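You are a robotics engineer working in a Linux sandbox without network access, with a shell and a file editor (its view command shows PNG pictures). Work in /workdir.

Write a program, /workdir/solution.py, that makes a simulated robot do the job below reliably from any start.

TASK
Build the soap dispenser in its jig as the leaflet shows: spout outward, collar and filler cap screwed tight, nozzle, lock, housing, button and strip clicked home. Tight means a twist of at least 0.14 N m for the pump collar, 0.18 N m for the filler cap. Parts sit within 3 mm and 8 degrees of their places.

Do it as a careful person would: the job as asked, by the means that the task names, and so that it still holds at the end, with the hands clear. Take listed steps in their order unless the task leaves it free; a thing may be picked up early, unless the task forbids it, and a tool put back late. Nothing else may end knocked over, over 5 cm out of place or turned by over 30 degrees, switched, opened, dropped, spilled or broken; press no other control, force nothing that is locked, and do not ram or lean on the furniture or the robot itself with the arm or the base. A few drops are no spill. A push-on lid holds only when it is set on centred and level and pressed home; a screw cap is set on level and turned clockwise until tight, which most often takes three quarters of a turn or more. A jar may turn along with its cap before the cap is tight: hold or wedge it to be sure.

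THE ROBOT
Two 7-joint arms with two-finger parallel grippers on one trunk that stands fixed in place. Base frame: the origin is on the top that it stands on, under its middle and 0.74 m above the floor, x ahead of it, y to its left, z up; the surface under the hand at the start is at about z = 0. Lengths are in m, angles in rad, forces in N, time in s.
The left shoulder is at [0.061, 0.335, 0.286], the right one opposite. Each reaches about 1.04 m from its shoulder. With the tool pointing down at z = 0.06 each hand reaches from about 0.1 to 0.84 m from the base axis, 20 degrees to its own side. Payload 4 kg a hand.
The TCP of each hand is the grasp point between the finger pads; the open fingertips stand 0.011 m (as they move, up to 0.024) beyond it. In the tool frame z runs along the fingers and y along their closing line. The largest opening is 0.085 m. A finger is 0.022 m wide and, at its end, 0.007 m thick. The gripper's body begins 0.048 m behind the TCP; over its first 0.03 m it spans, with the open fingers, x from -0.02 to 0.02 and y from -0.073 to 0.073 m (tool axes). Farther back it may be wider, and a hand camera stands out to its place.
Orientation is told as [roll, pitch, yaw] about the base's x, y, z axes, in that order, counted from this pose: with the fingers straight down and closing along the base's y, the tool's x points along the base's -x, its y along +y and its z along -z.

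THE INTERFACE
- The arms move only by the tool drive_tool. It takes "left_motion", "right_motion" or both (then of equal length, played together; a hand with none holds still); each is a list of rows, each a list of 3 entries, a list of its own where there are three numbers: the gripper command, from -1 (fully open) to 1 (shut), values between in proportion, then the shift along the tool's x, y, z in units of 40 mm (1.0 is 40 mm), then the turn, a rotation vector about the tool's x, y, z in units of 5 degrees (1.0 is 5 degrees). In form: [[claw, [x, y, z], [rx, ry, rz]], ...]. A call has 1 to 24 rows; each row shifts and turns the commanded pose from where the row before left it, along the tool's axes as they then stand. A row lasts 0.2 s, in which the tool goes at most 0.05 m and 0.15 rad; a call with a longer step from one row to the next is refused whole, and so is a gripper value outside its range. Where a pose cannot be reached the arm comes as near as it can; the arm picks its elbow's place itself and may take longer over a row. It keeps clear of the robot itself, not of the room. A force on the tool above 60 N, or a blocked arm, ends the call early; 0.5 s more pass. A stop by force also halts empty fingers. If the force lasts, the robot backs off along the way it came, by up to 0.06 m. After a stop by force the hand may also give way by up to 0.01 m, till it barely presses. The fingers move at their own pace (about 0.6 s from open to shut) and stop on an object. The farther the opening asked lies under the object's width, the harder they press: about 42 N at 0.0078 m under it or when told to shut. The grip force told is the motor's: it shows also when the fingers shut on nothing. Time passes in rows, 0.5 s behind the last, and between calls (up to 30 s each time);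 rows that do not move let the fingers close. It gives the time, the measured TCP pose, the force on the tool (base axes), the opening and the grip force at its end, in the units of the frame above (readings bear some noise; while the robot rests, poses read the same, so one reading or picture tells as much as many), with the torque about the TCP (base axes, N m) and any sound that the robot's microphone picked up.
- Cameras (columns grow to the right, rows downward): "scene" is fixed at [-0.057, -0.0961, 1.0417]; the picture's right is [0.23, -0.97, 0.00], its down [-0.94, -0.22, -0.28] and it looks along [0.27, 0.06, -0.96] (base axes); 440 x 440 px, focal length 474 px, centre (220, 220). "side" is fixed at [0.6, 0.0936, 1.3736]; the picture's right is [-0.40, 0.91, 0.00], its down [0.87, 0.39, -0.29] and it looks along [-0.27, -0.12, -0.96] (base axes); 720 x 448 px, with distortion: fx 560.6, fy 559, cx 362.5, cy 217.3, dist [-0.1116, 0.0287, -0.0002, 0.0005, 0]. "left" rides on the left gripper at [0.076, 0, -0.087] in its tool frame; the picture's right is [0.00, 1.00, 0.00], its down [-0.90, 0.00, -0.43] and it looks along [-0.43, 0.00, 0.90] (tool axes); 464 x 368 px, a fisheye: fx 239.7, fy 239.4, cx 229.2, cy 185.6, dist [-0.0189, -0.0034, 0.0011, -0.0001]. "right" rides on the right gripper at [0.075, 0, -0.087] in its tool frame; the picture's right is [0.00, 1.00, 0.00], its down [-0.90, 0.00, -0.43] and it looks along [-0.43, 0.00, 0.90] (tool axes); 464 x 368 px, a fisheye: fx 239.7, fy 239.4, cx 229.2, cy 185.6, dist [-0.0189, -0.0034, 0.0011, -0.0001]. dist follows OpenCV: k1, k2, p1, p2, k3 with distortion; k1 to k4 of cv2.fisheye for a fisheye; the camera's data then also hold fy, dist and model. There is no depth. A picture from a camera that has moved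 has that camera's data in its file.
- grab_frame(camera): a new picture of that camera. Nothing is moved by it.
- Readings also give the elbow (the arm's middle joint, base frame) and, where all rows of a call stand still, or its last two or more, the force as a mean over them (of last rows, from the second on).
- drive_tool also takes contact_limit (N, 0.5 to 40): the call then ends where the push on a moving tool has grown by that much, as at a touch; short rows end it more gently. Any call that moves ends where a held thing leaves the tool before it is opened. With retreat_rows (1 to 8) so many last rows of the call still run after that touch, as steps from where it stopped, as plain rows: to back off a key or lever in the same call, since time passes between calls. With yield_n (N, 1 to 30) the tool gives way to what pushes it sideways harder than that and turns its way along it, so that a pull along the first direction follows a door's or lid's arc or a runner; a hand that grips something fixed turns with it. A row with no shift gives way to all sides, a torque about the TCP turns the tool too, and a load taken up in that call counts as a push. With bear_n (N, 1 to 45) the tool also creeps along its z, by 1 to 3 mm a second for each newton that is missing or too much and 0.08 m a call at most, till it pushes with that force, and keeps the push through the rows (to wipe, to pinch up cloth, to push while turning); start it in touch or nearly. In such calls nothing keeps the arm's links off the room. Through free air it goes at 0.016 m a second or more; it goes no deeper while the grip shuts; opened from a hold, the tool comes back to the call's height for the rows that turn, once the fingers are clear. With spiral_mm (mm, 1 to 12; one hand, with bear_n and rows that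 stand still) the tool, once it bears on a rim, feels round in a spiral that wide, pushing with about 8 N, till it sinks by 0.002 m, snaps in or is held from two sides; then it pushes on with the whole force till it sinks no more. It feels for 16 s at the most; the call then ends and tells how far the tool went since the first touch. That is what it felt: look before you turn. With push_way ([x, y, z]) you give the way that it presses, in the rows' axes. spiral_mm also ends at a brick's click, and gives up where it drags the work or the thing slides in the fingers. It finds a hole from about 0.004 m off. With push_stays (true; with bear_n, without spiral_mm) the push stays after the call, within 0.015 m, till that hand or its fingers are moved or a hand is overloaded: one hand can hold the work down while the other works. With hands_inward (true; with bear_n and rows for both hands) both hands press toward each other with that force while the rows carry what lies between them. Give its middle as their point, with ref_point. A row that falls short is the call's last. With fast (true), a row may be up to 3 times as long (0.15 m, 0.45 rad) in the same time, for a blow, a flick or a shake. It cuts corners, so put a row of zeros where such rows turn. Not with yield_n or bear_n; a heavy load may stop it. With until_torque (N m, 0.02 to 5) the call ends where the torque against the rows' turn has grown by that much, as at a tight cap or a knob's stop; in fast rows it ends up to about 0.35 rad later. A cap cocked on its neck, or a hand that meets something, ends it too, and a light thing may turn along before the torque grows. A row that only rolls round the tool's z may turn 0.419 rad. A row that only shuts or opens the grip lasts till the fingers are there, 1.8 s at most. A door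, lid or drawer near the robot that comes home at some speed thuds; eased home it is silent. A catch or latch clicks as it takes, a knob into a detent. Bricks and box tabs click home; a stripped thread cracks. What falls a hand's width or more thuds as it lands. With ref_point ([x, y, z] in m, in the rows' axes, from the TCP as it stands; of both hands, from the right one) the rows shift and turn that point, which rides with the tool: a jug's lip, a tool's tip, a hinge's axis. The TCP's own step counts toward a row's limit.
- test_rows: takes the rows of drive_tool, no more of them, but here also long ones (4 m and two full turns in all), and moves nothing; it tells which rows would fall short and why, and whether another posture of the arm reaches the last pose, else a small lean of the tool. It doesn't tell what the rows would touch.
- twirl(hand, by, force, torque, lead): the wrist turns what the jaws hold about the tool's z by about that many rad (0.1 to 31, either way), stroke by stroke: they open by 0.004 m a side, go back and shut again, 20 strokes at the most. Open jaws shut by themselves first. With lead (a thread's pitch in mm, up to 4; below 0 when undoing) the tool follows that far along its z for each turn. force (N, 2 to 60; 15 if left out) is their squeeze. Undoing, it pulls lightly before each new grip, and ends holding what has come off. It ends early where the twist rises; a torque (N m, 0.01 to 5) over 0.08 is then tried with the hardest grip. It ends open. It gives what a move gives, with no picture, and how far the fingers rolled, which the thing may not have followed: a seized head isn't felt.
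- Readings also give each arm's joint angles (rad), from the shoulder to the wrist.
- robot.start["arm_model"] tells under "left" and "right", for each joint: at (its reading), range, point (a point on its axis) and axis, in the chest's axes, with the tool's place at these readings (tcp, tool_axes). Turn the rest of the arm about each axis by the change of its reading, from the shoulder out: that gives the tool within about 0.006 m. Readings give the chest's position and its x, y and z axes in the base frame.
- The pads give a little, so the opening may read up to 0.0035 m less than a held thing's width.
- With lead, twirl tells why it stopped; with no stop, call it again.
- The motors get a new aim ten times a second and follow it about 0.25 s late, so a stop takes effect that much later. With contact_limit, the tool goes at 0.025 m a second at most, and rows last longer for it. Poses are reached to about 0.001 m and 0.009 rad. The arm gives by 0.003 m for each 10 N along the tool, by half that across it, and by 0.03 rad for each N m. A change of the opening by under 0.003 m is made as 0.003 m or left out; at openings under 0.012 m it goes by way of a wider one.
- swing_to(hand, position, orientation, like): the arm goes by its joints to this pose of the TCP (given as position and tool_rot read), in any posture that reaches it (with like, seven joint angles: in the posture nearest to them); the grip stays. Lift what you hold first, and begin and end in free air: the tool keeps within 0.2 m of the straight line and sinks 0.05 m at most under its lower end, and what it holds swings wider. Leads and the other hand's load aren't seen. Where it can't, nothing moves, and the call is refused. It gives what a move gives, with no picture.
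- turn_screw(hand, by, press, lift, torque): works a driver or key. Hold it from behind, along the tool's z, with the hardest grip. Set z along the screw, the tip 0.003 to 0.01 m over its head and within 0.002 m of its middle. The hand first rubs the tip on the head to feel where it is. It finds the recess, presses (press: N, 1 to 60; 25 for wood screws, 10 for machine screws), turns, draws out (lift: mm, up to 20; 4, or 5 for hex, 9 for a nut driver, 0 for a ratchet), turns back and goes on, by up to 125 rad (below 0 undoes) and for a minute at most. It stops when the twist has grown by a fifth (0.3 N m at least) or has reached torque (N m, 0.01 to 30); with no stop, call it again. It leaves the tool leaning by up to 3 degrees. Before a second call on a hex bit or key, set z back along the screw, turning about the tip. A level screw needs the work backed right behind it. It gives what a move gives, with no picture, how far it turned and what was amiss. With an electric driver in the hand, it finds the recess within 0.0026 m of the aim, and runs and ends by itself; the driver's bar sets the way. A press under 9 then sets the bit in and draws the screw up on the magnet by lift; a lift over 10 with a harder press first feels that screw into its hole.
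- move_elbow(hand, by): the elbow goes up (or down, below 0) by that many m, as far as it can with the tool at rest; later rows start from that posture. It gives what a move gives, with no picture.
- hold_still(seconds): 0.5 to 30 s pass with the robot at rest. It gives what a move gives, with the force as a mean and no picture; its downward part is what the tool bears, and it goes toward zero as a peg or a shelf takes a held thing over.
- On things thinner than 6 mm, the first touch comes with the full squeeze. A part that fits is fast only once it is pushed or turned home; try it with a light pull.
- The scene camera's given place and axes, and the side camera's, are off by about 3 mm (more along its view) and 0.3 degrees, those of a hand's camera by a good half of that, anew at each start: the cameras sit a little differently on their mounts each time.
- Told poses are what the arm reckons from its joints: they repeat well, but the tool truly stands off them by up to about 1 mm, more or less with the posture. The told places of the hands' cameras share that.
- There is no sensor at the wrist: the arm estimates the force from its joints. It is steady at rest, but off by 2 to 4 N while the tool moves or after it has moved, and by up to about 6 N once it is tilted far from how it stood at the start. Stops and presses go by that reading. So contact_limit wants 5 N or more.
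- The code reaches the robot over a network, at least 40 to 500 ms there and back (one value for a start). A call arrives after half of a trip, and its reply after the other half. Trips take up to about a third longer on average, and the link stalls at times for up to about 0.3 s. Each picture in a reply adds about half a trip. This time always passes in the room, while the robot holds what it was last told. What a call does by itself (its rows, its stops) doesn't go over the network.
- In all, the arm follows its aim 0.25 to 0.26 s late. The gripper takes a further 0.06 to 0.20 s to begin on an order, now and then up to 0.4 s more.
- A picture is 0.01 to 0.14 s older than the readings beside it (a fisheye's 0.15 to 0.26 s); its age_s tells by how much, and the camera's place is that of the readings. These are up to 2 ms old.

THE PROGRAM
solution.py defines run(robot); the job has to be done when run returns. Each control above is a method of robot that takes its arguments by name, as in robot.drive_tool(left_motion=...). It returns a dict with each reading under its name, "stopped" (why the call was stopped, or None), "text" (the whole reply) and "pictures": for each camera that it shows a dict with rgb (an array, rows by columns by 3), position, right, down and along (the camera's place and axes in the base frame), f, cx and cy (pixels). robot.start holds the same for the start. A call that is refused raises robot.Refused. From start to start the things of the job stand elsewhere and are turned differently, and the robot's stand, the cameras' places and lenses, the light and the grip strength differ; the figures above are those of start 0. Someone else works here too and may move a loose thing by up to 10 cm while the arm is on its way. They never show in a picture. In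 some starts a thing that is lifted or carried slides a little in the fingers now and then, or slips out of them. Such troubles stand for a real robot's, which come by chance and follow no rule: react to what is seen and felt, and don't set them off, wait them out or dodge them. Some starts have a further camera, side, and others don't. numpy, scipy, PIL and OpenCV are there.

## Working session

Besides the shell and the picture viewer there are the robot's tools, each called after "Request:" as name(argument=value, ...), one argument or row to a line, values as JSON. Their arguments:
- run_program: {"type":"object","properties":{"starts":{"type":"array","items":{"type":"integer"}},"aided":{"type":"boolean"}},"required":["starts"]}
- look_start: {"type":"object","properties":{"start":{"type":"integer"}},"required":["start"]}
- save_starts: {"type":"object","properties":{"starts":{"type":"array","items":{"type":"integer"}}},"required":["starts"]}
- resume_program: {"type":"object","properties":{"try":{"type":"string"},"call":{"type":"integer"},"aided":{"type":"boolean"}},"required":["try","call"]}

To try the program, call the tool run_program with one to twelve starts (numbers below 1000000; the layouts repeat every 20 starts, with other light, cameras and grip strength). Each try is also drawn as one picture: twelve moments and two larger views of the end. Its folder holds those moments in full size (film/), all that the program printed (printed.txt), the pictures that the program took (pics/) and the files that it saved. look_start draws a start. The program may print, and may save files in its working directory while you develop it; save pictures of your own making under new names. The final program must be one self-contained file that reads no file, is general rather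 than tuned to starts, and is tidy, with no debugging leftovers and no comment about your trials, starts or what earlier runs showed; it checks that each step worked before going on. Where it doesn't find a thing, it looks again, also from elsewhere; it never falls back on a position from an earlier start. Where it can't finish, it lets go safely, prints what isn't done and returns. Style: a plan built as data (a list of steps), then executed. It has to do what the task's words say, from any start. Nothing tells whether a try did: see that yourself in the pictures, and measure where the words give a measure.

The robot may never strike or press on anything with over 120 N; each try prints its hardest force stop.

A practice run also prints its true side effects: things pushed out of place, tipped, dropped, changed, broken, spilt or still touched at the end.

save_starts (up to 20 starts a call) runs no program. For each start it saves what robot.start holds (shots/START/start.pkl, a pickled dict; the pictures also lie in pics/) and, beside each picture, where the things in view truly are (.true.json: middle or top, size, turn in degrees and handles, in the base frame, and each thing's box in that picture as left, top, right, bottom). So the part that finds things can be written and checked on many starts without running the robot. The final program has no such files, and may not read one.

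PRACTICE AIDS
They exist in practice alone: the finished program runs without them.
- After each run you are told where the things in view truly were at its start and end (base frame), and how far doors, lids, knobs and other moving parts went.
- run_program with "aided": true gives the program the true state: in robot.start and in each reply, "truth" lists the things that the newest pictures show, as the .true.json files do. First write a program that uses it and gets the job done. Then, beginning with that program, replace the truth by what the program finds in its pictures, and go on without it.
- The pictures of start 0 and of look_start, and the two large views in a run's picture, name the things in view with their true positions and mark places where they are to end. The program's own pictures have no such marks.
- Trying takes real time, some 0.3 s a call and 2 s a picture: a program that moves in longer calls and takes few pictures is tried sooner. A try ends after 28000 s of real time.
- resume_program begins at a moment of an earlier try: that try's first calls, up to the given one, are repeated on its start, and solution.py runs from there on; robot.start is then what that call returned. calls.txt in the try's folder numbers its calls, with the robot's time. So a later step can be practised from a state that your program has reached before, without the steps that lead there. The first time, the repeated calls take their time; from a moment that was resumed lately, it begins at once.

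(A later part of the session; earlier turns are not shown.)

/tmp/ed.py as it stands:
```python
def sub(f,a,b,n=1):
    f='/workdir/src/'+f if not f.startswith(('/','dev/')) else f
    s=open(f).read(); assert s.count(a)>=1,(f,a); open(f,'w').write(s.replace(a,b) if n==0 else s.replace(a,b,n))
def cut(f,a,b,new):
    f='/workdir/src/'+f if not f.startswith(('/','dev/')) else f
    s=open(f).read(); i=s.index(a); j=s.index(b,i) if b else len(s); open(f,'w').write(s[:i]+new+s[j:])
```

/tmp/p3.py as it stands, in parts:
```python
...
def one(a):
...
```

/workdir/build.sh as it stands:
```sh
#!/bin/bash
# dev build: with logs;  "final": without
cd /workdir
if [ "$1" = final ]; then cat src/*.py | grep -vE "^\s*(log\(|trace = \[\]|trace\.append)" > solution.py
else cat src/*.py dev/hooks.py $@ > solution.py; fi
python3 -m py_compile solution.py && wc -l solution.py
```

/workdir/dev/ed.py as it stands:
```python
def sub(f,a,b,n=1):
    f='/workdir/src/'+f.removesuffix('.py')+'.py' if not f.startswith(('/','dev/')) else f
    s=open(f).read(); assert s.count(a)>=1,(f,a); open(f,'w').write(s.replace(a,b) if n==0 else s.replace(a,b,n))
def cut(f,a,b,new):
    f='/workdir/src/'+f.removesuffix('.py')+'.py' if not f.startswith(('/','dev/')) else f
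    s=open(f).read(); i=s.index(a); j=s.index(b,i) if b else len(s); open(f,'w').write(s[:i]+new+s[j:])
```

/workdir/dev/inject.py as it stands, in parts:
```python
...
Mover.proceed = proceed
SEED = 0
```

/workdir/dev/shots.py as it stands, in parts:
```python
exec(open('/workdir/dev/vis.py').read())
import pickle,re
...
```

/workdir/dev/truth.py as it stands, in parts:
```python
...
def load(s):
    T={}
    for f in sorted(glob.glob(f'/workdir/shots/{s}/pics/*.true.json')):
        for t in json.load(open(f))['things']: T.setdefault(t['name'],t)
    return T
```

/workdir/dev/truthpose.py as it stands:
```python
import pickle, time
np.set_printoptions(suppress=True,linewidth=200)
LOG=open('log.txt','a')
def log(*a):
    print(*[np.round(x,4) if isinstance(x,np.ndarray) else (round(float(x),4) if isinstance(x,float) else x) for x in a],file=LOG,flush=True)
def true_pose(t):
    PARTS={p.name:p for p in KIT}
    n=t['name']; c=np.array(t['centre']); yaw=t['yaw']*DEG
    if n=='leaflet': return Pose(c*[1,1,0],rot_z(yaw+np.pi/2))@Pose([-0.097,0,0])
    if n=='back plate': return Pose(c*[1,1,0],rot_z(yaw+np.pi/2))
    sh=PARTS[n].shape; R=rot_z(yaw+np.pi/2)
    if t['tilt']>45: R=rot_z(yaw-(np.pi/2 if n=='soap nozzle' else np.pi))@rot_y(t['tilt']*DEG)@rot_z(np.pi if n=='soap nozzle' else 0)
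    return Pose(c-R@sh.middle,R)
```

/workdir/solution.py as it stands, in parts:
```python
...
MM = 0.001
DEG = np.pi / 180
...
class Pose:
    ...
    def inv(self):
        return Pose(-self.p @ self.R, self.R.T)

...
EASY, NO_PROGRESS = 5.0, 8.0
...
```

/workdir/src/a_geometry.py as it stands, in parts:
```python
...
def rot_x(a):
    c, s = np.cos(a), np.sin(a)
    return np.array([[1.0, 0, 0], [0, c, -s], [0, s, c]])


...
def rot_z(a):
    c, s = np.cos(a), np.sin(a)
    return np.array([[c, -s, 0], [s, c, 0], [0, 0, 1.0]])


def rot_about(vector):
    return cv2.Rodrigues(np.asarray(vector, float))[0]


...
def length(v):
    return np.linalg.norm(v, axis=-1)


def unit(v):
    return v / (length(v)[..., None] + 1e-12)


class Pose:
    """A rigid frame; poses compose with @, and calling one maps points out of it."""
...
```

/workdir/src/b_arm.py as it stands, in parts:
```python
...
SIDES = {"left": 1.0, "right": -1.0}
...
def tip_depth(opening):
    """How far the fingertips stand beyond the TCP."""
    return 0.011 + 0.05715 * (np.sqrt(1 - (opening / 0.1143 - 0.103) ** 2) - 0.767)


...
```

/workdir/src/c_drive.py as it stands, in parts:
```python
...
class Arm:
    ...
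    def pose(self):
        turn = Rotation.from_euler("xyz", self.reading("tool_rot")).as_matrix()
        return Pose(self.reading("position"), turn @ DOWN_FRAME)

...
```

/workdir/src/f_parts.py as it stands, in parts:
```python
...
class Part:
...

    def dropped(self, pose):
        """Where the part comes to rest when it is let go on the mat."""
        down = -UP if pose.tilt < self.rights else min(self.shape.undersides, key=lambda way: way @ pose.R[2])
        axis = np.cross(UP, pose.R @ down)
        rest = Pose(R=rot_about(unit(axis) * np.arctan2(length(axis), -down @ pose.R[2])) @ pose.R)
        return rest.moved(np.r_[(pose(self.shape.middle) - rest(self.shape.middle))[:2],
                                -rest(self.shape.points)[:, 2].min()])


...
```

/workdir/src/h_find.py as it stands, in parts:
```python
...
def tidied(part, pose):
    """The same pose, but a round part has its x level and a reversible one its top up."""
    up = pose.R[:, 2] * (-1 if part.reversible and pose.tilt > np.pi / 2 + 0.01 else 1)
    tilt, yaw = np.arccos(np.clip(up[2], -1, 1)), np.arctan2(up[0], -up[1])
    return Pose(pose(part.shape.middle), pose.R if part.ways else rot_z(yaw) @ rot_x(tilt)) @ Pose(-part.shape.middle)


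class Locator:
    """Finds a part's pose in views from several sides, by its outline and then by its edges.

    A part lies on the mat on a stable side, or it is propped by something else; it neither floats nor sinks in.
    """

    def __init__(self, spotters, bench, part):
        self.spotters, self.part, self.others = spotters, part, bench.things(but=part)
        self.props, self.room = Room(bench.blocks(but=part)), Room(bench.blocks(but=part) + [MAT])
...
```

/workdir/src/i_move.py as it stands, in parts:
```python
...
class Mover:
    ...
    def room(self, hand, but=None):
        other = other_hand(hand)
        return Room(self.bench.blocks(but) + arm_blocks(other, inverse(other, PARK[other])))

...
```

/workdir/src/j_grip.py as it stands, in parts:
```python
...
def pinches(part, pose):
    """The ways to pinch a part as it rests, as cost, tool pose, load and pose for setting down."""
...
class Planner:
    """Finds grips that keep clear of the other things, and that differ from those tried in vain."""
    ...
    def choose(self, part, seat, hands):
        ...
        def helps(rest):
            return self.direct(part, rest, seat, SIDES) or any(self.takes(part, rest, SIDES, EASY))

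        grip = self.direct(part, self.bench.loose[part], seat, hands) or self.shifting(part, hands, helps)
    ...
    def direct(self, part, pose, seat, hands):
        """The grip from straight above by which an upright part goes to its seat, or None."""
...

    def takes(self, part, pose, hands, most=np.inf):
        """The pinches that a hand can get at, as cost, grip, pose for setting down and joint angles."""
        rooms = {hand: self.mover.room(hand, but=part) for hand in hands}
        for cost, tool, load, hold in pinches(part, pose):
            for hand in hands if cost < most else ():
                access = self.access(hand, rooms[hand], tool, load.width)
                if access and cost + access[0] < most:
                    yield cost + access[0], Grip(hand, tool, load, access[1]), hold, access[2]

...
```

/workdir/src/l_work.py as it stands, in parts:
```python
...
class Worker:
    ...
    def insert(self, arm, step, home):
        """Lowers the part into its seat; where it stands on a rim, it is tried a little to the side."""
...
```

```bash
cd /workdir; cat src/i_move.py src/k_scout.py
```

```text
# ---------------------------------------------------------------- getting about

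PARK = {hand: Pose((0.48, 0.41 * side, 0.43), pointing_down(side * np.pi / 2)) for hand, side in SIDES.items()}
HUB = {hand: Pose((0.27, 0.12 * side, 0.33), pointing_down(side * np.pi / 2)) for hand, side in SIDES.items()}
LEVELS = (0.06, 0.07, 0.085, 0.1, 0.115, 0.13, 0.15, 0.17, 0.2, 0.25, 0.31, 0.4)
HEADROOM, CARRY_HEIGHT = 0.06, 0.03
TRAVEL_GAP, BODY_GAP = 0.014, 0.008
SWING_SAG = 0.04


@dataclass
class Load:
    """A held part with its pose in the tool frame and the width that the pads span."""
    part: Part
    pose: Pose
    width: float

    @property
    def points(self):
        shape = self.part.shape
        return self.pose(np.vstack([shape.points, lattice(*zip(shape.low, shape.high), 0.02)]))


@dataclass
class Route:
    """The poses up, across and down, and the joint angles at the end of the way across."""
    up: list
    across: list
    down: list
    joints: np.ndarray


def straightened(pose, share):
    """The pose with the fingers straight down, moved that share of the way to under the wrist."""
    return Pose(pose.p - share * HAND * pose.R[:, 2] * [1, 1, 0], pointing_down(pose.yaw))


@dataclass
class Traveller:
    """A hand as it sets out: where it is, how far it is open and what it holds."""
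    hand: str
    pose: Pose
    joints: np.ndarray
    opening: float
    load: Load = None

    @classmethod
    def of(cls, arm):
        return cls(arm.hand, arm.aim, arm.joints, arm.width, arm.load)

    @cached_property
    def outline(self):
        return np.vstack(hand_shape(round(self.opening, 3)) + ((self.load.points,) if self.load else ()))

    def fits(self, room, pose, margin=TRAVEL_GAP):
        """An empty hand passes over any loose part; a part is carried low, as far as the way is known to be clear."""
        points = pose(self.outline)
        return points[:, 2].min() > (CARRY_HEIGHT if self.load else HEADROOM) and room.gap(points) > margin

    def climbs(self, room, pose, straight):
        """For each level, the poses by which the hand rises to it as far as it can and, if asked, gets straight."""
        way, high = room.way_out(pose, self.opening), pose
        for level in LEVELS:
            higher = pose.moved(way * max(0.0, level - pose.p[2]))
            if room.posture(self.hand, [higher], joints=6) and room.hand_gaps(higher, self.opening)[1] > BODY_GAP:
                high = higher
            if not straight or pose.tilt > 170 * DEG:
                yield [high]
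                continue
            tops = (straightened(high, share).at_least(level) for share in (0, 0.35, 0.7, 1))
            turns = ([high] + high.steps_to(top, 4) for top in tops)
            yield next((turn for turn in turns if room.posture(self.hand, turn[1:])
                        and all(self.fits(room, between, BODY_GAP) for between in turn[1:])), None)

    def route(self, room, goal, swung):
        """The lowest clear route to a goal. A swing sags, and is made with the fingers straight down."""
        sag = SWING_SAG * swung
        for up, down in zip(self.climbs(room, self.pose, swung), self.climbs(room, goal, swung)):
            posture = up and down and room.posture(self.hand, down[::-1] + [goal])
            if not posture:
                continue
            start, end = up[-1], down[-1]
            joints = self.joints if len(up) == 1 else inverse(self.hand, start)
            if swung and min(inverse(self.hand, start)[5], posture[0][5]) < WRIST_BEND:
                continue
            across = joint_path(self.hand, start, end, joints, posture[0], 0.03 if self.load else 0.045)
            aloft = min(room.gap(pose.at_least(0.25)(self.outline)) for pose in (start, end))
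            margin = np.clip(aloft - 0.002, 0.6 * BODY_GAP, TRAVEL_GAP)
            limbs = (limb_points(self.hand, q) for q in np.linspace(joints, posture[0], 7)[2:])
            if (all(self.fits(room, pose.raised(-sag), margin) for pose in [start] + across)
                    and all(room.gap(points) > 0.06 for points in limbs)):
                return Route(up, across, down[-2::-1] + [goal], posture[0])
        return None


class Mover:
    """Takes the hands from place to place; while one works, the other is parked."""

    def __init__(self, rig, bench):
        self.rig, self.bench = rig, bench

    def room(self, hand, but=None):
        other = other_hand(hand)
        return Room(self.bench.blocks(but) + arm_blocks(other, inverse(other, PARK[other])))

    def draw_in(self):
        """Brings both arms from any start to their parking places."""
        for hand, arm in self.rig.arms.items():
            shoulder = SHOULDER * [1, SIDES[hand], 0]
            high = arm.aim.at_least(0.38)
            arm.go(high, Pose(shoulder + 0.32 * unit(high.p * [1, 1, 0] - shoulder) + UP * high.p[2], high.R))
        for hand, arm in self.rig.arms.items():
            arm.swing(PARK[hand], inverse(hand, PARK[hand]))

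    def parked(self, hand):
        return length(self.rig.arms[hand].aim.p - PARK[hand].p) < 0.02

    def park(self, hand):
        if not self.parked(hand):
            self.travel(self.rig.arms[hand], PARK[hand])

    def take(self, hand):
        """The arm that is to work next."""
        self.park(other_hand(hand))
        return self.rig.arms[hand]

    def over(self, arm, pose, rise):
        """The pose that lies so much higher on the hand's way out."""
        return pose.moved(rise * self.room(arm.hand).way_out(pose, arm.width))

    def rise(self, arm, height):
        arm.go(self.over(arm, arm.aim, max(0.0, height)), step=0.01)

    def admits(self, arm, pose):
        room = self.room(arm.hand)
        return room.posture(arm.hand, [pose]) and Traveller.of(arm).fits(room, pose, TRAVEL_GAP + 0.002)

    def reach(self, arm, goal):
        """Goes to a pose, if need be by way of the middle; false if there is no clear way."""
        return self.proceed(arm, goal) or (self.proceed(arm, HUB[arm.hand]) and self.proceed(arm, goal))

    def travel(self, arm, goal):
        if not self.reach(arm, goal):
            raise Trouble(f"there is no clear way for the {arm.hand} hand")

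    @staticmethod
    def suits_rows(arm, route):
        """Rows that turn the tool far let the elbow drift out, so such ways are gone by the joints."""
        change = abs(route.joints - arm.joints)
        gentle = arm.load and arm.aim.angle_to(route.down[-1]) < 0.8 and change[2] < 0.4 and change.max() < 1.8
        return (change.max() < 0.7 or gentle) and arm.in_reach(route.up + route.across + route.down)

    def proceed(self, arm, goal):
        """Up, across and down; false if there is no such way, or if the arm cannot follow it."""
        room, traveller = self.room(arm.hand), Traveller.of(arm)
        route = traveller.route(room, goal, swung=False)
        swung = not (route and self.suits_rows(arm, route))
        if swung:
            route = traveller.route(room, goal, swung=True)
        if route is None:
            return False
        log('travel', arm.hand, 'swing' if swung else 'rows', len(route.up), len(route.across), len(route.down), 'z', route.up[-1].p[2], route.across[-1].p[2], goal.p, goal.yaw / DEG, 180 - goal.tilt / DEG, arm.joints, route.joints)
        try:
            arm.go(*route.up, step=0.025)
        except OutOfReach as reason:
            log('   NO WAY UP', reason)
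            if not (swung and arm.aim.tilt > 170 * DEG and traveller.fits(room, arm.aim.raised(-SWING_SAG))):
                return False
        try:
            if swung:
                arm.swing(route.across[-1], route.joints)
            else:
                arm.go(*route.across, step=0.049)
            arm.go(*route.down, step=0.025)
        except OutOfReach as reason:
            log('   NO WAY', reason)
            return False
        return True


# ---------------------------------------------------------------- looking

SURVEY = [("right", 0.45, -0.3), ("right", 0.19, -0.3), ("right", 0.19, -0.06), ("right", 0.45, -0.06),
          ("left", 0.45, 0.38), ("left", 0.19, 0.38), ("left", 0.19, 0.16), ("left", 0.45, 0.16)]
SURVEY_SHIFTS = [(0, 0, 0), (-0.05, 0.05, 0.03), (0.04, -0.05, 0.02)]
SURVEY_HEIGHT, JIG_HEIGHT, CLOSE_HEIGHT = 0.3, 0.16, 0.11
AWKWARD = [(0.04, 25 * DEG), (0.08, 30 * DEG), (-0.03, -15 * DEG), (0.06, 45 * DEG), (-0.06, -30 * DEG)]
STRAIGHT_ABOVE = [(0.07, 0.0), (0.03, 0.0), (-0.02, 0.0)] + AWKWARD
ASLANT = [(0.0, 0.0), (0.04, 0.0), (-0.04, 0.0)] + AWKWARD
SURE = 0.9


class Scout:
    """Takes the cameras to things and keeps the bench up to date."""

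    def __init__(self, mover):
        self.mover, self.bench = mover, mover.bench
        self.surveys = 0
        self.refuted = {}
        self.record = []

    def nearer_arm(self, point):
        return self.mover.take("left" if point[1] > 0 else "right")

    def survey(self):
        """Views of the whole workplace with the arms that took them, each time from other places."""
        shift, found = SURVEY_SHIFTS[self.surveys % len(SURVEY_SHIFTS)], []
        self.surveys += 1
        for hand, x, y in SURVEY:
            arm = self.mover.take(hand)
            pose = Pose((x, y, SURVEY_HEIGHT), pointing_down(np.pi)).moved(shift)
            if self.mover.admits(arm, pose) and self.mover.reach(arm, pose):
                found.append((arm, arm.look()))
        return found

    def rolled(self, arm, height, yaws):
        """Views of the jig from over its middle, with the wrist rolled to each yaw that it can have."""
        views = []
        for yaw in yaws:
            pose = Pose(self.bench.board.p + UP * height, pointing_down(SIDES[arm.hand] * yaw * DEG))
            if self.mover.admits(arm, pose):
                if not views:
                    self.mover.travel(arm, pose)
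                arm.swing(pose, inverse(arm.hand, pose))
                views.append(arm.look())
        return views

    def view_jig(self):
        """Views of the jig from its two ends; they are always taken from the same places, so as to be compared."""
        arm = self.nearer_arm(self.bench.board.p)
        arm.jaws(FULL_OPENING)
        return self.rolled(arm, JIG_HEIGHT, (90, 270))

    def get_bearings(self):
        """Finds the jig and the leaflet, calibrates both cameras on the jig, and finds the parts."""
        bench, seen = self.bench, self.survey()
        views = [view for _, view in seen]
        bench.board = bench.plate = find_jig(views)
        bench.leaflet = find_leaflet(views, bench.board)
        for hand in reversed(SIDES):
            arm = self.mover.take(hand)
            around = self.rolled(arm, CLOSE_HEIGHT, (-10, 75, 160, 245))
            if len(around) < 3:
                raise Trouble("the hands cannot look at the jig from all sides")
            arm.mount, bench.board, bench.plate = calibrate(around, bench.board)
        for arm, view in seen:
            view.set_mount(arm.mount)
        bench.leaflet = find_leaflet(views, bench.board)
        take_stock(bench, [Spotter(view, bench) for view in views])
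        self.record = self.view_jig()

    def look_from(self, arm, poses):
        """A view from the first of the poses that the hand gets to, or None."""
        for pose in islice((pose for pose in poses if self.mover.admits(arm, pose)), 8):
            if self.mover.reach(arm, pose):
                return arm.look()
        return None

    def overhead(self, arm, point, yaw, least, vantages=STRAIGHT_ABOVE):
        """A close view of a point by this hand, from the first vantage and at the given yaw, as far as there is room."""
        turns = sorted(np.arange(-150, 181, 30) * DEG, key=abs)
        poses = [Pose(point * [1, 1, 0], rot_z(yaw + turn)) @ Pose((aside, 0, least + rise), pointing_down(0, lean))
                 for (aside, lean), turn, rise in product(vantages, turns, (0, 0.015, 0.03, 0.045, 0.06, 0.08))]
        for hand in [arm.hand] if arm.load else [arm.hand, other_hand(arm.hand)]:
            view = self.look_from(self.mover.take(hand), poses)
            if view:
                return view
        raise Trouble("no camera can get close to it")

    def jig_spotters(self):
        return [Spotter(view, self.bench, before) for view, before in zip(self.view_jig(), self.record)]

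    def sweeps(self, part, surveys):
        """Sets of views in which to look for a part: round its last place, on the jig, and then everywhere."""
        bench, place = self.bench, self.bench.astray.pop(part, None)
        if place is not None:
            yield [Spotter(self.overhead(self.nearer_arm(place), place, np.pi, JIG_HEIGHT), bench)]
        if part in bench.upset:
            yield self.jig_spotters()
        for _ in range(surveys):
            spotters = [Spotter(view, bench) for _, view in self.survey()]
            bench.loose = {other: pose for other, pose in bench.loose.items()
                           if other in bench.upset or np.isnan(verdict(spotters, other, pose))}
            yield spotters

    def search(self, part, surveys):
        """Looks for a part whose place is not known; whether it was found."""
        for spotters in self.sweeps(part, surveys):
            take_stock(self.bench, spotters)
            log('search', part.name, len(spotters), 'missing', [p.name for p in self.bench.missing()])
            if part in self.bench.loose:
                return True
            if any(self.examine(self.nearer_arm(place), part, place) for place in leftovers(self.bench, spotters, part)[:2]):
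                return True
        return False

    def find(self, part):
        """Makes sure of a part's place, and looks for others that have gone astray, as they may be in the way."""
        bench = self.bench
        for other in list(bench.astray):
            if other is not part and other in bench.missing():
                self.search(other, surveys=1)
        if part not in bench.loose and not self.search(part, surveys=len(SURVEY_SHIFTS)):
            raise Trouble("it is nowhere to be seen")

    def inspect(self, arm, part, yaw):
        """Takes a loose part's exact pose; false if it is not where it was thought to be."""
        bench = self.bench
        middle = bench.loose[part](part.shape.middle)
        if part not in bench.upset:
            view = self.overhead(arm, middle, yaw, CLOSE_HEIGHT)
            take_stock(bench, [Spotter(view, bench)])
            if part not in bench.loose or length(bench.loose[part](part.shape.middle) - middle) > 0.02:
                return False
            fits = close_fits(view, bench, part)
            merit, pose = self.likeliest(part, fits)
            log('inspect', part.name, np.array([f[0] for f in fits]), error(part, pose))
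            if merit > SURE:
                bench.loose[part] = pose
                return True
        bench.lose(part)
        return self.examine(arm, part, middle)

    def likeliest(self, part, fits):
        """The best fit, leaving out those with the ends the way round that the fingers have found wrong."""
        refuted = self.refuted.get(part, np.zeros(3))
        return next((fit for fit in fits if fit[1].R[:, 2] @ refuted < 0.8), fits[0])

    def examine(self, arm, part, place):
        """Looks at a place from three sides for a part that may lie any way up; whether it is there."""
        bench = self.bench
        near_jig = Room(BOARD.blocks(bench.board)).gap(place[None] * [1, 1, 0]) < 0.03
        spotters = self.jig_spotters() if near_jig else []
        for yaw in np.array([60, 180, 300]) * DEG * SIDES[arm.hand]:
            view = self.overhead(arm, place, yaw, 0.08 + part.shape.size.max() / 2, ASLANT)
            spotters.append(Spotter(view, bench))
        for spotter in spotters:
            spotter.strike_parts(bench.loose.items())
        fits = Locator(spotters, bench, part).fits(place)
        merit, pose = self.likeliest(part, fits)
        log('examine', part.name, len(spotters), place, np.array([f[0] for f in fits[:4]]), error(part, pose))
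        if not merit > SURE + 0.1 - 0.1 * bench.doubts(part, place):
            bench.mistaken.append((part, place))
            return False
        bench.loose[part] = pose
        bench.astray.pop(part, None)
        bench.upset.add(part)
        return True

    def beside_jig(self, arm, over):
        """A view of a seat and of the load, which hangs over the mat beside the jig, turned as it is over the seat."""
        board, reach = self.bench.board, 0.075 + length(arm.load.part.shape.high[:2])
        near = np.sign(arm.aim.p[0] - board.p[0])
        poses = [Pose([board.p[0] + side * reach, over.p[1], rise], over.R).moved(-back * over.R[:, 0])
                 for side, rise, back in product((near, -near), np.arange(0.05, 0.2, 0.015), (0.04, 0.0))]
        return self.look_from(arm, poses) or self.overhead(arm, over.p, over.yaw, 0.085)

    def seat(self, view, step, others):
        """A part's pose in its seat, by the edges of the assembly and then by those of the part that takes it."""
        bench = self.bench
        others = [(BOARD, bench.board)] + others
        plate, fit = settle([view], bench.plate, bench.assembly(), play(2, 2, yaw=0.9), play(2, 2, 1, yaw=1.1), others)
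        log('   plate', (plate.p - bench.plate.p) / MM, plate.yaw / DEG, 'sup', fit.support, fit.count)
        if fit.support < 0.2:
            raise Trouble("the assembly does not look as it should")
        bench.plate = Pose(plate.p * [1, 1, 0], plate.R)
        if step.host:
            home = bench.seated[step.host]
            others += [(shape, plate @ pose) for shape, pose in bench.assembly() if shape is not step.host.shape]
            host, fit = settle([view], plate @ home, [(step.host.shape, Pose())], play(), play(0.5, 0.5, yaw=0.3), others)
            log('   host', fit.values * 1000, 'sup', fit.support, fit.count)
            plate = host @ home.inv()
        return Pose(plate(step.seat.p) * [1, 1, 0] + UP * step.seat.p[2], plate.R)

    def in_place(self, views, step):
        """Whether the jig has changed, since it was last recorded, where a part shows in its seat, if it does."""
        part, home = step.part, self.bench.plate @ step.seat
        changed = []
        for view, before in zip(views, self.record):
            tracing = Tracing(view, home, [(part.shape, Pose())], self.bench.fixtures(), spacing=1.5)
            near = cv2.dilate(view.changes(before), np.ones((3, 3), np.uint8))
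            changed += list(view.lookup(near, view.project(home(tracing.points))) > 0)
        log('   in place', part.name, sum(changed) / (len(changed) + 1e-9), len(changed), error(part, home))
        return len(changed) < 20 or np.mean(changed) > 0.25

    def confirm(self, step):
        """Records the jig with a part in its seat, unless the part is missed there and found somewhere else."""
        bench, part, views = self.bench, step.part, self.view_jig()
        del bench.seated[part]
        if not self.in_place(views, step):
            bench.drop(part, bench.plate(step.seat.p))
            if self.search(part, surveys=1) and not bench.lies_in(step):
                raise Trouble("it is not in its seat")
        bench.loose.pop(part, None)
        bench.astray.pop(part, None)
        bench.seated[part], self.record = step.seat, views


def in_hand(view, load, spans, spreads):
    """A load as the view shows it, moved along and about its own axes, and how well it fits."""
    pose, fit = settle([view], view.tool @ load.pose, [(load.part.shape, Pose())], spans, spreads)
    return Load(load.part, view.tool.inv() @ pose, load.width), fit.support


def spun(view, bench, load):
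    """A load, turned as its outline against the mat shows it if it is one that can spin in the fingers."""
    if not load.part.spins:
        return load
    spotter = Spotter(view, bench)
    poses = [load.pose.changed(play(yaw=turn)) for turn in sorted(range(-36, 37, 2), key=abs)]
    rough = max(poses, key=lambda pose: spotter.filling(load.part, view.tool @ pose))
    return in_hand(view, Load(load.part, rough, load.width), play(), play(0.2, 0.2, 0.2, yaw=3))[0]
```

```bash
cd /workdir; export OMP_NUM_THREADS=1 OPENBLAS_NUM_THREADS=1; grep -n "tidied" src/*.py dev/*.py /tmp/p*.py | cut -c1-170
cat > /tmp/p5.py <<'E'
exec(open('/tmp/p3.py').read().split("if __name__")[0])
_ld=Planner.landing
def landing(self,tr,hold,helps=None):
    r=_ld(self,tr,hold,helps)
    if r[1]:
        part=tr.load.part; Q=part.dropped(r[1]@tr.load.pose); T=tidied(part,Q)
        for nm,P in (('raw',Q),('tidy',T)):
            print(nm,P.p,round(P.tilt/DEG),[(round(float(t[0]),1),t[1].hand[0],round(180-t[1].tool.tilt/DEG),round(180-t[2].tilt/DEG),round(t[1].load.width/MM)) for t in sorted(self.takes(part,P,SIDES),key=first)[:3]])
        sys.exit()
    return r
Planner.landing=landing
print(one(eval(sys.argv[1])))
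E
python3 /tmp/p5.py '(6,0,0)'
```

```text
src/h_find.py:300:def tidied(part, pose):
src/h_find.py:379:                        + np.nan_to_num(verdict(self.spotters, self.part, pose)), tidied(self.part, pose))
src/l_work.py:146:        self.bench.loose[part] = tidied(part, part.dropped(pose))
/tmp/p1.py:10:    B.loose[part]=tidied(part,P); pl=Planner(Mover(FakeRig,B)); out=[]; t0=time.time()
/tmp/p1.py:15:        Q=g.landing@g.load.pose; B.loose[part]=tidied(part,part.dropped(Q)); pl.tried+= [(g.hand,g.tool),(g.hand,g.landing)]
/tmp/p2.py:5:    for cost,tool,load,hold in sorted(pinches(part,tidied(part,rest)),key=first):
/tmp/p3.py:14:    B.loose[part]=tidied(part,P); pl=Planner(Mover(FakeRig,B)); out=[]; t0=time.time()
/tmp/p3.py:19:        p=g.load.part; Q=g.landing@g.load.pose; B.loose[p]=tidied(p,p.dropped(Q)); pl.tried+= [(g.hand,g.tool),(g.hand,g.landing)]
raw [0.38 0.18 0.01] 99 [(6.0, 'l', 35, 58, 17), (8.5, 'l', 0, 0, 8), (8.5, 'l', 0, 0, 8)]
tidy [0.38 0.18 0.01] 99 [(8.3, 'l', 0, 0, 8), (8.3, 'l', 0, 0, 8), (8.6, 'l', 0, 0, 8)]
```

```bash
cd /workdir; export OMP_NUM_THREADS=1 OPENBLAS_NUM_THREADS=1; cat > /tmp/p6.py <<'E'
exec(open('/tmp/p3.py').read().split("if __name__")[0])
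part=PARTS[sys.argv[1]]
for rest in part.sides:
    if rest.tilt<.1: continue
    P=tidied(part,rest); print('rest',round(P.tilt/DEG),P.p/MM, 'min z',P(part.shape.points)[:,2].min()/MM)
    L=[t for t in sorted(pinches(part,P),key=first) if t[0]<8]
    for cost,tool,load,hold in L[:int(sys.argv[2])]:
        print('  %.1f lean %.0f>%.0f w %.0f end tilt %.0f  drop %.1f  pad(part frame) %s'%(cost,180-tool.tilt/DEG,180-hold.tilt/DEG,load.width/MM,(hold@load.pose).tilt/DEG,(hold@load.pose)(part.shape.points)[:,2].min()/MM,np.round(load.pose.inv()((0,0,tip_depth(load.width)-0.005))/MM,1)))
E
python3 /tmp/p6.py 'blue piston' 14;  python3 /tmp/p6.py 'check valve' 8; grep -n -B1 -A22 "^def hand_shape" src/*.py | cut -c1-160
```

```text
rest 99 [ 0.   18.78  9.74] min z 0.0
  1.3 lean 45>54 w 8 end tilt 0  drop -0.0  pad(part frame) [ 0.   5.3 17.9]
  1.4 lean 55>44 w 8 end tilt 0  drop 0.0  pad(part frame) [ 0.   6.  18.8]
  3.5 lean 45>54 w 8 end tilt 0  drop 0.0  pad(part frame) [ 0.   6.7 26.7]
  3.5 lean 45>54 w 8 end tilt 0  drop 0.0  pad(part frame) [ 0.   6.7 26.7]
  3.5 lean 35>58 w 8 end tilt 6  drop -0.0  pad(part frame) [ 0.   5.7 26. ]
  3.6 lean 55>44 w 8 end tilt 0  drop 0.0  pad(part frame) [ 0.   7.4 27.6]
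  4.5 lean 35>58 w 17 end tilt 6  drop 5.8  pad(part frame) [0.  2.5 5.6]
rest 180 [ 0.  0. 38.] min z 0.0
  0.9 lean 35>55 w 8 end tilt 90  drop -0.0  pad(part frame) [ 0.  -5.9 26.3]
  0.9 lean 35>55 w 8 end tilt 90  drop 0.0  pad(part frame) [ 0.   5.9 26.3]
  0.9 lean 35>55 w 8 end tilt 90  drop 0.0  pad(part frame) [ 1.5 -5.7 26.3]
  0.9 lean 35>55 w 8 end tilt 90  drop -0.0  pad(part frame) [-1.5  5.7 26.3]
  0.9 lean 35>55 w 8 end tilt 90  drop 0.0  pad(part frame) [ 2.9 -5.1 26.3]
  0.9 lean 35>55 w 8 end tilt 90  drop 0.0  pad(part frame) [-2.9  5.1 26.3]
  0.9 lean 35>55 w 8 end tilt 90  drop -0.0  pad(part frame) [ 2.9  5.1 26.3]
  0.9 lean 35>55 w 8 end tilt 90  drop 0.0  pad(part frame) [-2.9 -5.1 26.3]
  0.9 lean 35>55 w 8 end tilt 90  drop 0.0  pad(part frame) [ 1.5  5.7 26.3]
  0.9 lean 35>55 w 8 end tilt 90  drop 0.0  pad(part frame) [-1.5 -5.7 26.3]
  0.9 lean 35>55 w 8 end tilt 90  drop -0.0  pad(part frame) [ 4.2 -4.2 26.3]
  0.9 lean 35>55 w 8 end tilt 90  drop -0.0  pad(part frame) [-4.2  4.2 26.3]
  0.9 lean 35>55 w 8 end tilt 90  drop 0.0  pad(part frame) [ 5.1 -2.9 26.3]
  0.9 lean 35>55 w 8 end tilt 90  drop 0.0  pad(part frame) [-5.1  2.9 26.3]
rest 104 [0.   9.44 8.88] min z 0.0
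  3.2 lean 55>49 w 8 end tilt 0  drop 1.3  pad(part frame) [ 0.   6.9 10.8]
  4.5 lean 10>58 w 8 end tilt 36  drop 0.0  pad(part frame) [ 0.   3.1 16.1]
  5.1 lean 10>58 w 17 end tilt 36  drop 0.2  pad(part frame) [0.  1.2 8.1]
  5.3 lean 20>58 w 17 end tilt 26  drop 0.8  pad(part frame) [0.  2.5 7.6]
  5.8 lean 10>58 w 8 end tilt 36  drop 0.0  pad(part frame) [ 0.   2.8 15.3]
  6.4 lean 10>58 w 17 end tilt 36  drop 6.3  pad(part frame) [ 0.  -0.   1.5]
rest 180 [ 0.   0.  19.5] min z 0.0
  2.3 lean 35>55 w 17 end tilt 90  drop 0.0  pad(part frame) [ 0.  -5.9  4.8]
  2.3 lean 35>55 w 17 end tilt 90  drop 0.0  pad(part frame) [0.  5.9 4.8]
  2.3 lean 35>55 w 17 end tilt 90  drop 0.0  pad(part frame) [ 1.5 -5.7  4.8]
  2.3 lean 35>55 w 17 end tilt 90  drop 0.0  pad(part frame) [-1.5  5.7  4.8]
  2.3 lean 35>55 w 17 end tilt 90  drop 0.0  pad(part frame) [ 2.9 -5.1  4.8]
  2.3 lean 35>55 w 17 end tilt 90  drop 0.0  pad(part frame) [-2.9  5.1  4.8]
  2.3 lean 35>55 w 17 end tilt 90  drop 0.0  pad(part frame) [2.9 5.1 4.8]
  2.3 lean 35>55 w 17 end tilt 90  drop -0.0  pad(part frame) [-2.9 -5.1  4.8]
src/b_arm.py-54-@lru_cache(maxsize=64)
src/b_arm.py:55:def hand_shape(opening):
src/b_arm.py-56-    """Points on the fingers, and on the rest of the hand, in the tool frame."""
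src/b_arm.py-57-    y, tip = opening / 2, tip_depth(opening)
src/b_arm.py-58-    finger = np.vstack([lattice((-0.011, 0.011), (y, y + 0.007), (tip - 0.038, tip), 0.0056),
src/b_arm.py-59-                        lattice((-0.007, 0.007), (y + 0.012, y + 0.013), (tip - 0.038, tip - 0.007), 0.008)])
src/b_arm.py-60-    link = np.vstack([lattice((-0.018, 0.018), (y, y + 0.031), (tip - 0.056, tip - 0.044), 0.016),
src/b_arm.py-61-                      lattice((-0.02, 0.02), (0.0, 0.072), (-0.095, -0.062), 0.02)])
src/b_arm.py-62-    body = np.vstack([link, link * [1, -1, 1],
src/b_arm.py-63-                      lattice((-0.056, 0.04), (-0.036, 0.036), (-0.16, -0.085), 0.026),
src/b_arm.py-64-                      lattice((0.06, 0.09), (-0.02, 0.02), (-0.115, -0.086), 0.02),
src/b_arm.py-65-                      lattice((0.09, 0.1), (-0.02, 0.02), (-0.115, -0.1), 0.02),
src/b_arm.py-66-                      lattice((0.04, 0.088), (-0.046, 0.046), (-0.2, -0.157), 0.031),
src/b_arm.py-67-                      lattice((-0.04, 0.04), (-0.04, 0.04), (-0.34, -0.19), 0.04)])
src/b_arm.py-68-    return np.vstack([finger, finger * [1, -1, 1]]), body
src/b_arm.py-69-
src/b_arm.py-70-
src/b_arm.py-71-def limb_points(hand, q):
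src/b_arm.py-72-    """Points along the arm, also as it stands when the elbow swivels aside to ease a wrist that is bent sideways."""
src/b_arm.py-73-    shoulder, elbow, wrist = forward(hand, q)[1]
src/b_arm.py-74-    swivel = SIDES[hand] * np.sign(q[4] * q[5]) * np.clip(1.6 * (abs(q[4]) - 0.45), 0, 0.9)
src/b_arm.py-75-    elbows = elbow, shoulder + rot_about(unit(wrist - shoulder) * swivel) @ (elbow - shoulder)
src/b_arm.py-76-    return np.vstack([limb for bend in elbows
src/b_arm.py-77-                      for limb in (np.linspace(shoulder, bend, 7)[3:], np.linspace(bend, wrist, 7))])
```

```bash
cd /workdir; export OMP_NUM_THREADS=1 OPENBLAS_NUM_THREADS=1; python3 - <<'E'
import sys; sys.path.insert(0,'/workdir/dev'); from ed import *
sub('j_grip','''            return self.direct(part, rest, seat, SIDES) or any(self.takes(part, rest, SIDES, EASY))
''','''            return self.direct(part, rest, seat, SIDES) or any(self.takes(part, rest, SIDES, easy=True))
''')
sub('j_grip','''    def takes(self, part, pose, hands, most=np.inf):
        """The pinches that a hand can get at, as cost, grip, pose for setting down and joint angles."""
        rooms = {hand: self.mover.room(hand, but=part) for hand in hands}
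        for cost, tool, load, hold in pinches(part, pose):
''','''    def takes(self, part, pose, hands, easy=False):
        """The pinches that a hand can get at, as cost, grip, pose for setting down and joint angles.

        Easy ones are those that right the part, and do so nearly as well as any can.
        """
        rooms = {hand: self.mover.room(hand, but=part) for hand in hands}
        ways = list(pinches(part, pose))
        most = min([EASY] + [cost + 3 for cost, *_ in ways]) if easy else np.inf
        for cost, tool, load, hold in ways:
''')
cut('h_find','def tidied(part, pose):','class Locator:','')
sub('h_find','tidied(self.part, pose)','self.part.tidied(pose)')
sub('l_work','tidied(part, part.dropped(pose))','part.dropped(pose)')
sub('f_parts','''        rest = Pose(R=rot_about(unit(axis) * np.arctan2(length(axis), -down @ pose.R[2])) @ pose.R)
''','''        rest = self.tidied(Pose(R=rot_about(unit(axis) * np.arctan2(length(axis), -down @ pose.R[2])) @ pose.R))
''')
sub('f_parts','''    def dropped(self, pose):''','''    def tidied(self, pose):
        """The same pose, but a round part has its x level and a reversible one its top up."""
        up = pose.R[:, 2] * (-1 if self.reversible and pose.tilt > np.pi / 2 + 0.01 else 1)
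        tilt, yaw = np.arccos(np.clip(up[2], -1, 1)), np.arctan2(up[0], -up[1])
        axes = pose.R if self.ways else rot_z(yaw) @ rot_x(tilt)
        return Pose(pose(self.shape.middle), axes) @ Pose(-self.shape.middle)

    def dropped(self, pose):''')
E
sed -n 292,305p src/h_find.py; cat dev/shots.py | head -12; grep -n "def cut" -A8 dev/ed.py
```

```text
                    if (value := merit(trial)) > best:
                        best, middle = value, trial
                        break
            if middle is last:
                break
    return best, middle


class Locator:
    """Finds a part's pose in views from several sides, by its outline and then by its edges.

    A part lies on the mat on a stable side, or it is propped by something else; it neither floats nor sinks in.
    """

exec(open('/workdir/dev/vis.py').read())
import pickle,re
PARTS={p.name:p for p in KIT}
def log(*a): pass
def error(*a): return ''
class Run:
    def __init__(s,d):
        s.d=d if d.startswith('/') else '/workdir/runs/'+d; s.S=pickle.load(open(s.d+'/shots.pkl','rb')); s.files=sorted(glob.glob(s.d+'/pics/*.png'),key=lambda f:int(os.path.basename(f).split('_')[0])); s.files=[f for f in s.files if not os.path.basename(f).startswith('000_')]
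        s.lines=[(int(l.split('/')[1]),l.split(' ',1)[1].strip()) for l in open(s.d+'/log.txt')]
    def view(s,k):
        n,h,p,R,w,mp,mR,load,truth=s.S[k-1]; v=View(loadpic(s.files[k-1]),Pose(p,R),w,Pose(mp,mR)); v.hand=h; v.name='%s#%d'%(s.d.split('start')[1],k)
        v.load=load and Load(PARTS[load[0]],Pose(load[1],load[2]),w); v.truth={t['name']:t for t in truth or []}; return v
4:def cut(f,a,b,new):
5-    f='/workdir/src/'+f.removesuffix('.py')+'.py' if not f.startswith(('/','dev/')) else f
6-    s=open(f).read(); i=s.index(a); j=s.index(b,i) if b else len(s); open(f,'w').write(s[:i]+new+s[j:])
```

```bash
cd /workdir; export OMP_NUM_THREADS=1 OPENBLAS_NUM_THREADS=1; echo "def tidied(part,P): return part.tidied(P)" >> dev/case.py; head -c 600 dev/vis.py; echo; sed -i 's/^SEED = 0/SEED = 7/; s/0\.25, .count/0.33, '"'"'count/' dev/inject.py; grep -n "SEED =\|^INJ" dev/inject.py; ./build.sh dev/inject.py; time python3 /tmp/p3.py '[0]' 2>&1 | cut -c1-200
```

```text
import glob,json,os,sys
sys.path.insert(0,'/workdir/dev')
for _f in sorted(glob.glob('/workdir/src/*.py')): exec(compile(open(_f).read(),_f,'exec'))
from cam import loadpic,save,grid
np.set_printoptions(suppress=True,precision=2,linewidth=170)
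def nominal(hand):
    d=loadpic(f'/workdir/shots/18/pics/000_{hand}.png'); import pickle; st=pickle.load(open('/workdir/shots/18/start.pkl','rb'))
    tool=Pose(st[hand+'_position'],Rotation.from_euler('xyz',st[hand+'_tool_rot']).as_matrix()@DOWN_FRAME)
    return tool.inv()@Pose(d['position'],np.stack([d[k] for k in('right','down','along')],1))
NOM={h:
3:INJ = {'rng': None, 'p': 0.33, 'count': {}}
29:SEED = 7
2288 solution.py
(0, 0, 0) S17 seal 90/0 [ 0.26 -0.19] rel [-0.16 -0.27] gap 16 cpu6 l w10 L10/10 t90>90; r w23 L20/58 t12>0
(1, 0, 0) S17 barrel 86/0 [0.54 0.22] rel [0.13 0.14] gap 41 cpu12 l w20 L20/58 t8>0
(2, 1, 0) S13 nozzle 168/171 [ 0.46 -0.14] rel [ 0.04 -0.22] gap 56 cpu12 r w15 L20/58 t90>53; r w15 L0/53 t4>0
(2, 2, 0) S1 nozzle 90/102 [0.34 0.23] rel [-0.08  0.25] gap 23 cpu3 l w25 L10/10 t90>90; r w26 L20/58 t12>0
(2, 3, 0) S10 nozzle 90/-102 [ 0.17 -0.24] rel [-0.25 -0.27] gap 63 cpu5 r w26 L35/35 t90>90; r w26 L35/55 t0>0
(1, 2, 0) S15 barrel 180/0 [ 0.23 -0.16] rel [-0.14 -0.24] gap 45 cpu40 r w16 L45/45 t90>86; r w20 L10/58 t18>0
(2, 6, 0) S10 nozzle 180/0 [ 0.19 -0.09] rel [-0.23 -0.12] gap 72 cpu18 l w15 L35/55 t90>53; l w15 L0/53 t4>0
(3, 1, 0) S8 body 90/180 [0.48 0.12] rel [0.16 0.14] gap 8 cpu4 l w34 L20/58 t12>0
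(4, 0, 0) S18 valve 104/0 [ 0.17 -0.25] rel [-0.2  -0.28] gap 4 cpu7 cap:r w36 L20/20 t0>0; r w17 L35/35 t104>104; r w8 L10/58 t36>0
(3, 2, 0) S8 body 180/-180 [0.45 0.19] rel [0.13 0.21] gap 22 cpu15 l w34 L20/58 t102>90; r w25 L20/58 t12>0
(5, 0, 0) S15 spring 90/0 [0.34 0.44] rel [-0.02  0.36] gap 27 cpu6 l w16 L45/45 t0>0
(6, 0, 0) S6 piston 99/0 [ 0.19 -0.16] rel [-0.07 -0.14] gap 17 cpu13 l w8 L0/0 t99>99; l w8 L45/54 t0>0
(4, 1, 0) S1 valve 180/0 [0.23 0.27] rel [-0.18  0.29] gap 39 cpu29 r w17 L20/58 t102>104; r w8 L10/58 t36>0
(7, 0, 0) S12 collar 90/0 [ 0.23 -0.05] rel [-0.13 -0.18] gap 66 cpu12 r w33 L35/55 t0>0
(7, 1, 0) S7 collar 180/0 [0.27 0.08] rel [-0.15  0.05] gap 75 cpu50 r w33 L45/45 t90>90; r w33 L20/58 t12>0
(6, 2, 0) S17 piston 180/0 [0.22 0.03] rel [-0.2  -0.05] gap 96 cpu66 l w8 L45/45 t90>99; r w8 L45/54 t0>0
(8, 1, 0) S19 housing 90/180 [ 0.26 -0.04] rel [-0.15 -0.02] gap 75 cpu6 r w58 L20/58 t12>0
(9, 0, 0) S4 button 90/0 [0.21 0.12] rel [-0.2   0.04] gap 6 cpu6 l w15 L0/0 t90>90; l w44 L20/58 t12>0
(9, 2, 0) S15 button 180/0 [0.28 0.09] rel [-0.09  0.01] gap 11 cpu19 l w44 L20/58 t102>90; l w44 L35/55 t0>0
(10, 3, 0) S6 tank 90/180 [ 0.26 -0.26] rel [-0.01 -0.24] gap 68 cpu2 r w50 L45/45 t0>0
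(10, 4, 0) S14 tank 90/90 [ 0.14 -0.06] rel [-0.27 -0.14] gap 53 cpu3 l w27 L35/55 t0>0
(8, 2, 0) S10 housing 180/-180 [0.24 0.15] rel [-0.17  0.12] gap 76 cpu39 r w58 L35/55 t90>90; l w58 L55/35 t0>0
(10, 6, 0) S10 tank 90/-90 [0.28 0.36] rel [-0.13  0.33] gap 120 cpu4 l w27 L55/35 t0>0
(10, 5, 0) S10 tank 90/0 [0.21 0.27] rel [-0.2   0.24] gap 114 cpu13 l w50 L35/55 t0>0
(11, 1, 0) S7 strip 90/-90 [0.26 0.32] rel [-0.16  0.29] gap 120 cpu5 l w72 L20/20 t90>90; r w72 L20/58 t12>0
(11, 2, 0) S8 strip 90/0 [0.43 0.15] rel [0.12 0.17] gap 44 cpu8 l w28 L35/55 t0>0
(10, 7, 0) S2 tank 172/171 [0.35 0.25] rel [-0.01  0.27] gap 73 cpu22 l w50 L45/53 t90>90; l w50 L20/58 t12>0
(11, 3, 0) S6 strip 180/0 [0.16 0.28] rel [-0.11  0.3 ] gap 23 cpu8 l w28 L35/55 t90>90; l w28 L20/58 t12>0
(12, 0, 0) S17 sieve 75/0 [ 0.15 -0.07] rel [-0.26 -0.15] gap 96 cpu10 l w25 L10/58 t7>0
(13, 0, 0) S18 cap 90/0 [ 0.37 -0.23] rel [ 0.   -0.26] gap 89 cpu5 r w36 L35/55 t0>0
(12, 2, 0) S14 sieve 180/0 [0.5  0.05] rel [ 0.08 -0.03] gap 14 cpu42 l w17 L20/58 t102>75; l w25 L20/55 t0>0
(13, 2, 0) S14 cap 180/0 [0.39 0.36] rel [-0.03  0.28] gap 109 cpu45 l w36 L35/55 t90>90; l w36 L20/58 t12>0
real	4m33.525s
user	8m40.419s
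sys	0m9.854s
```

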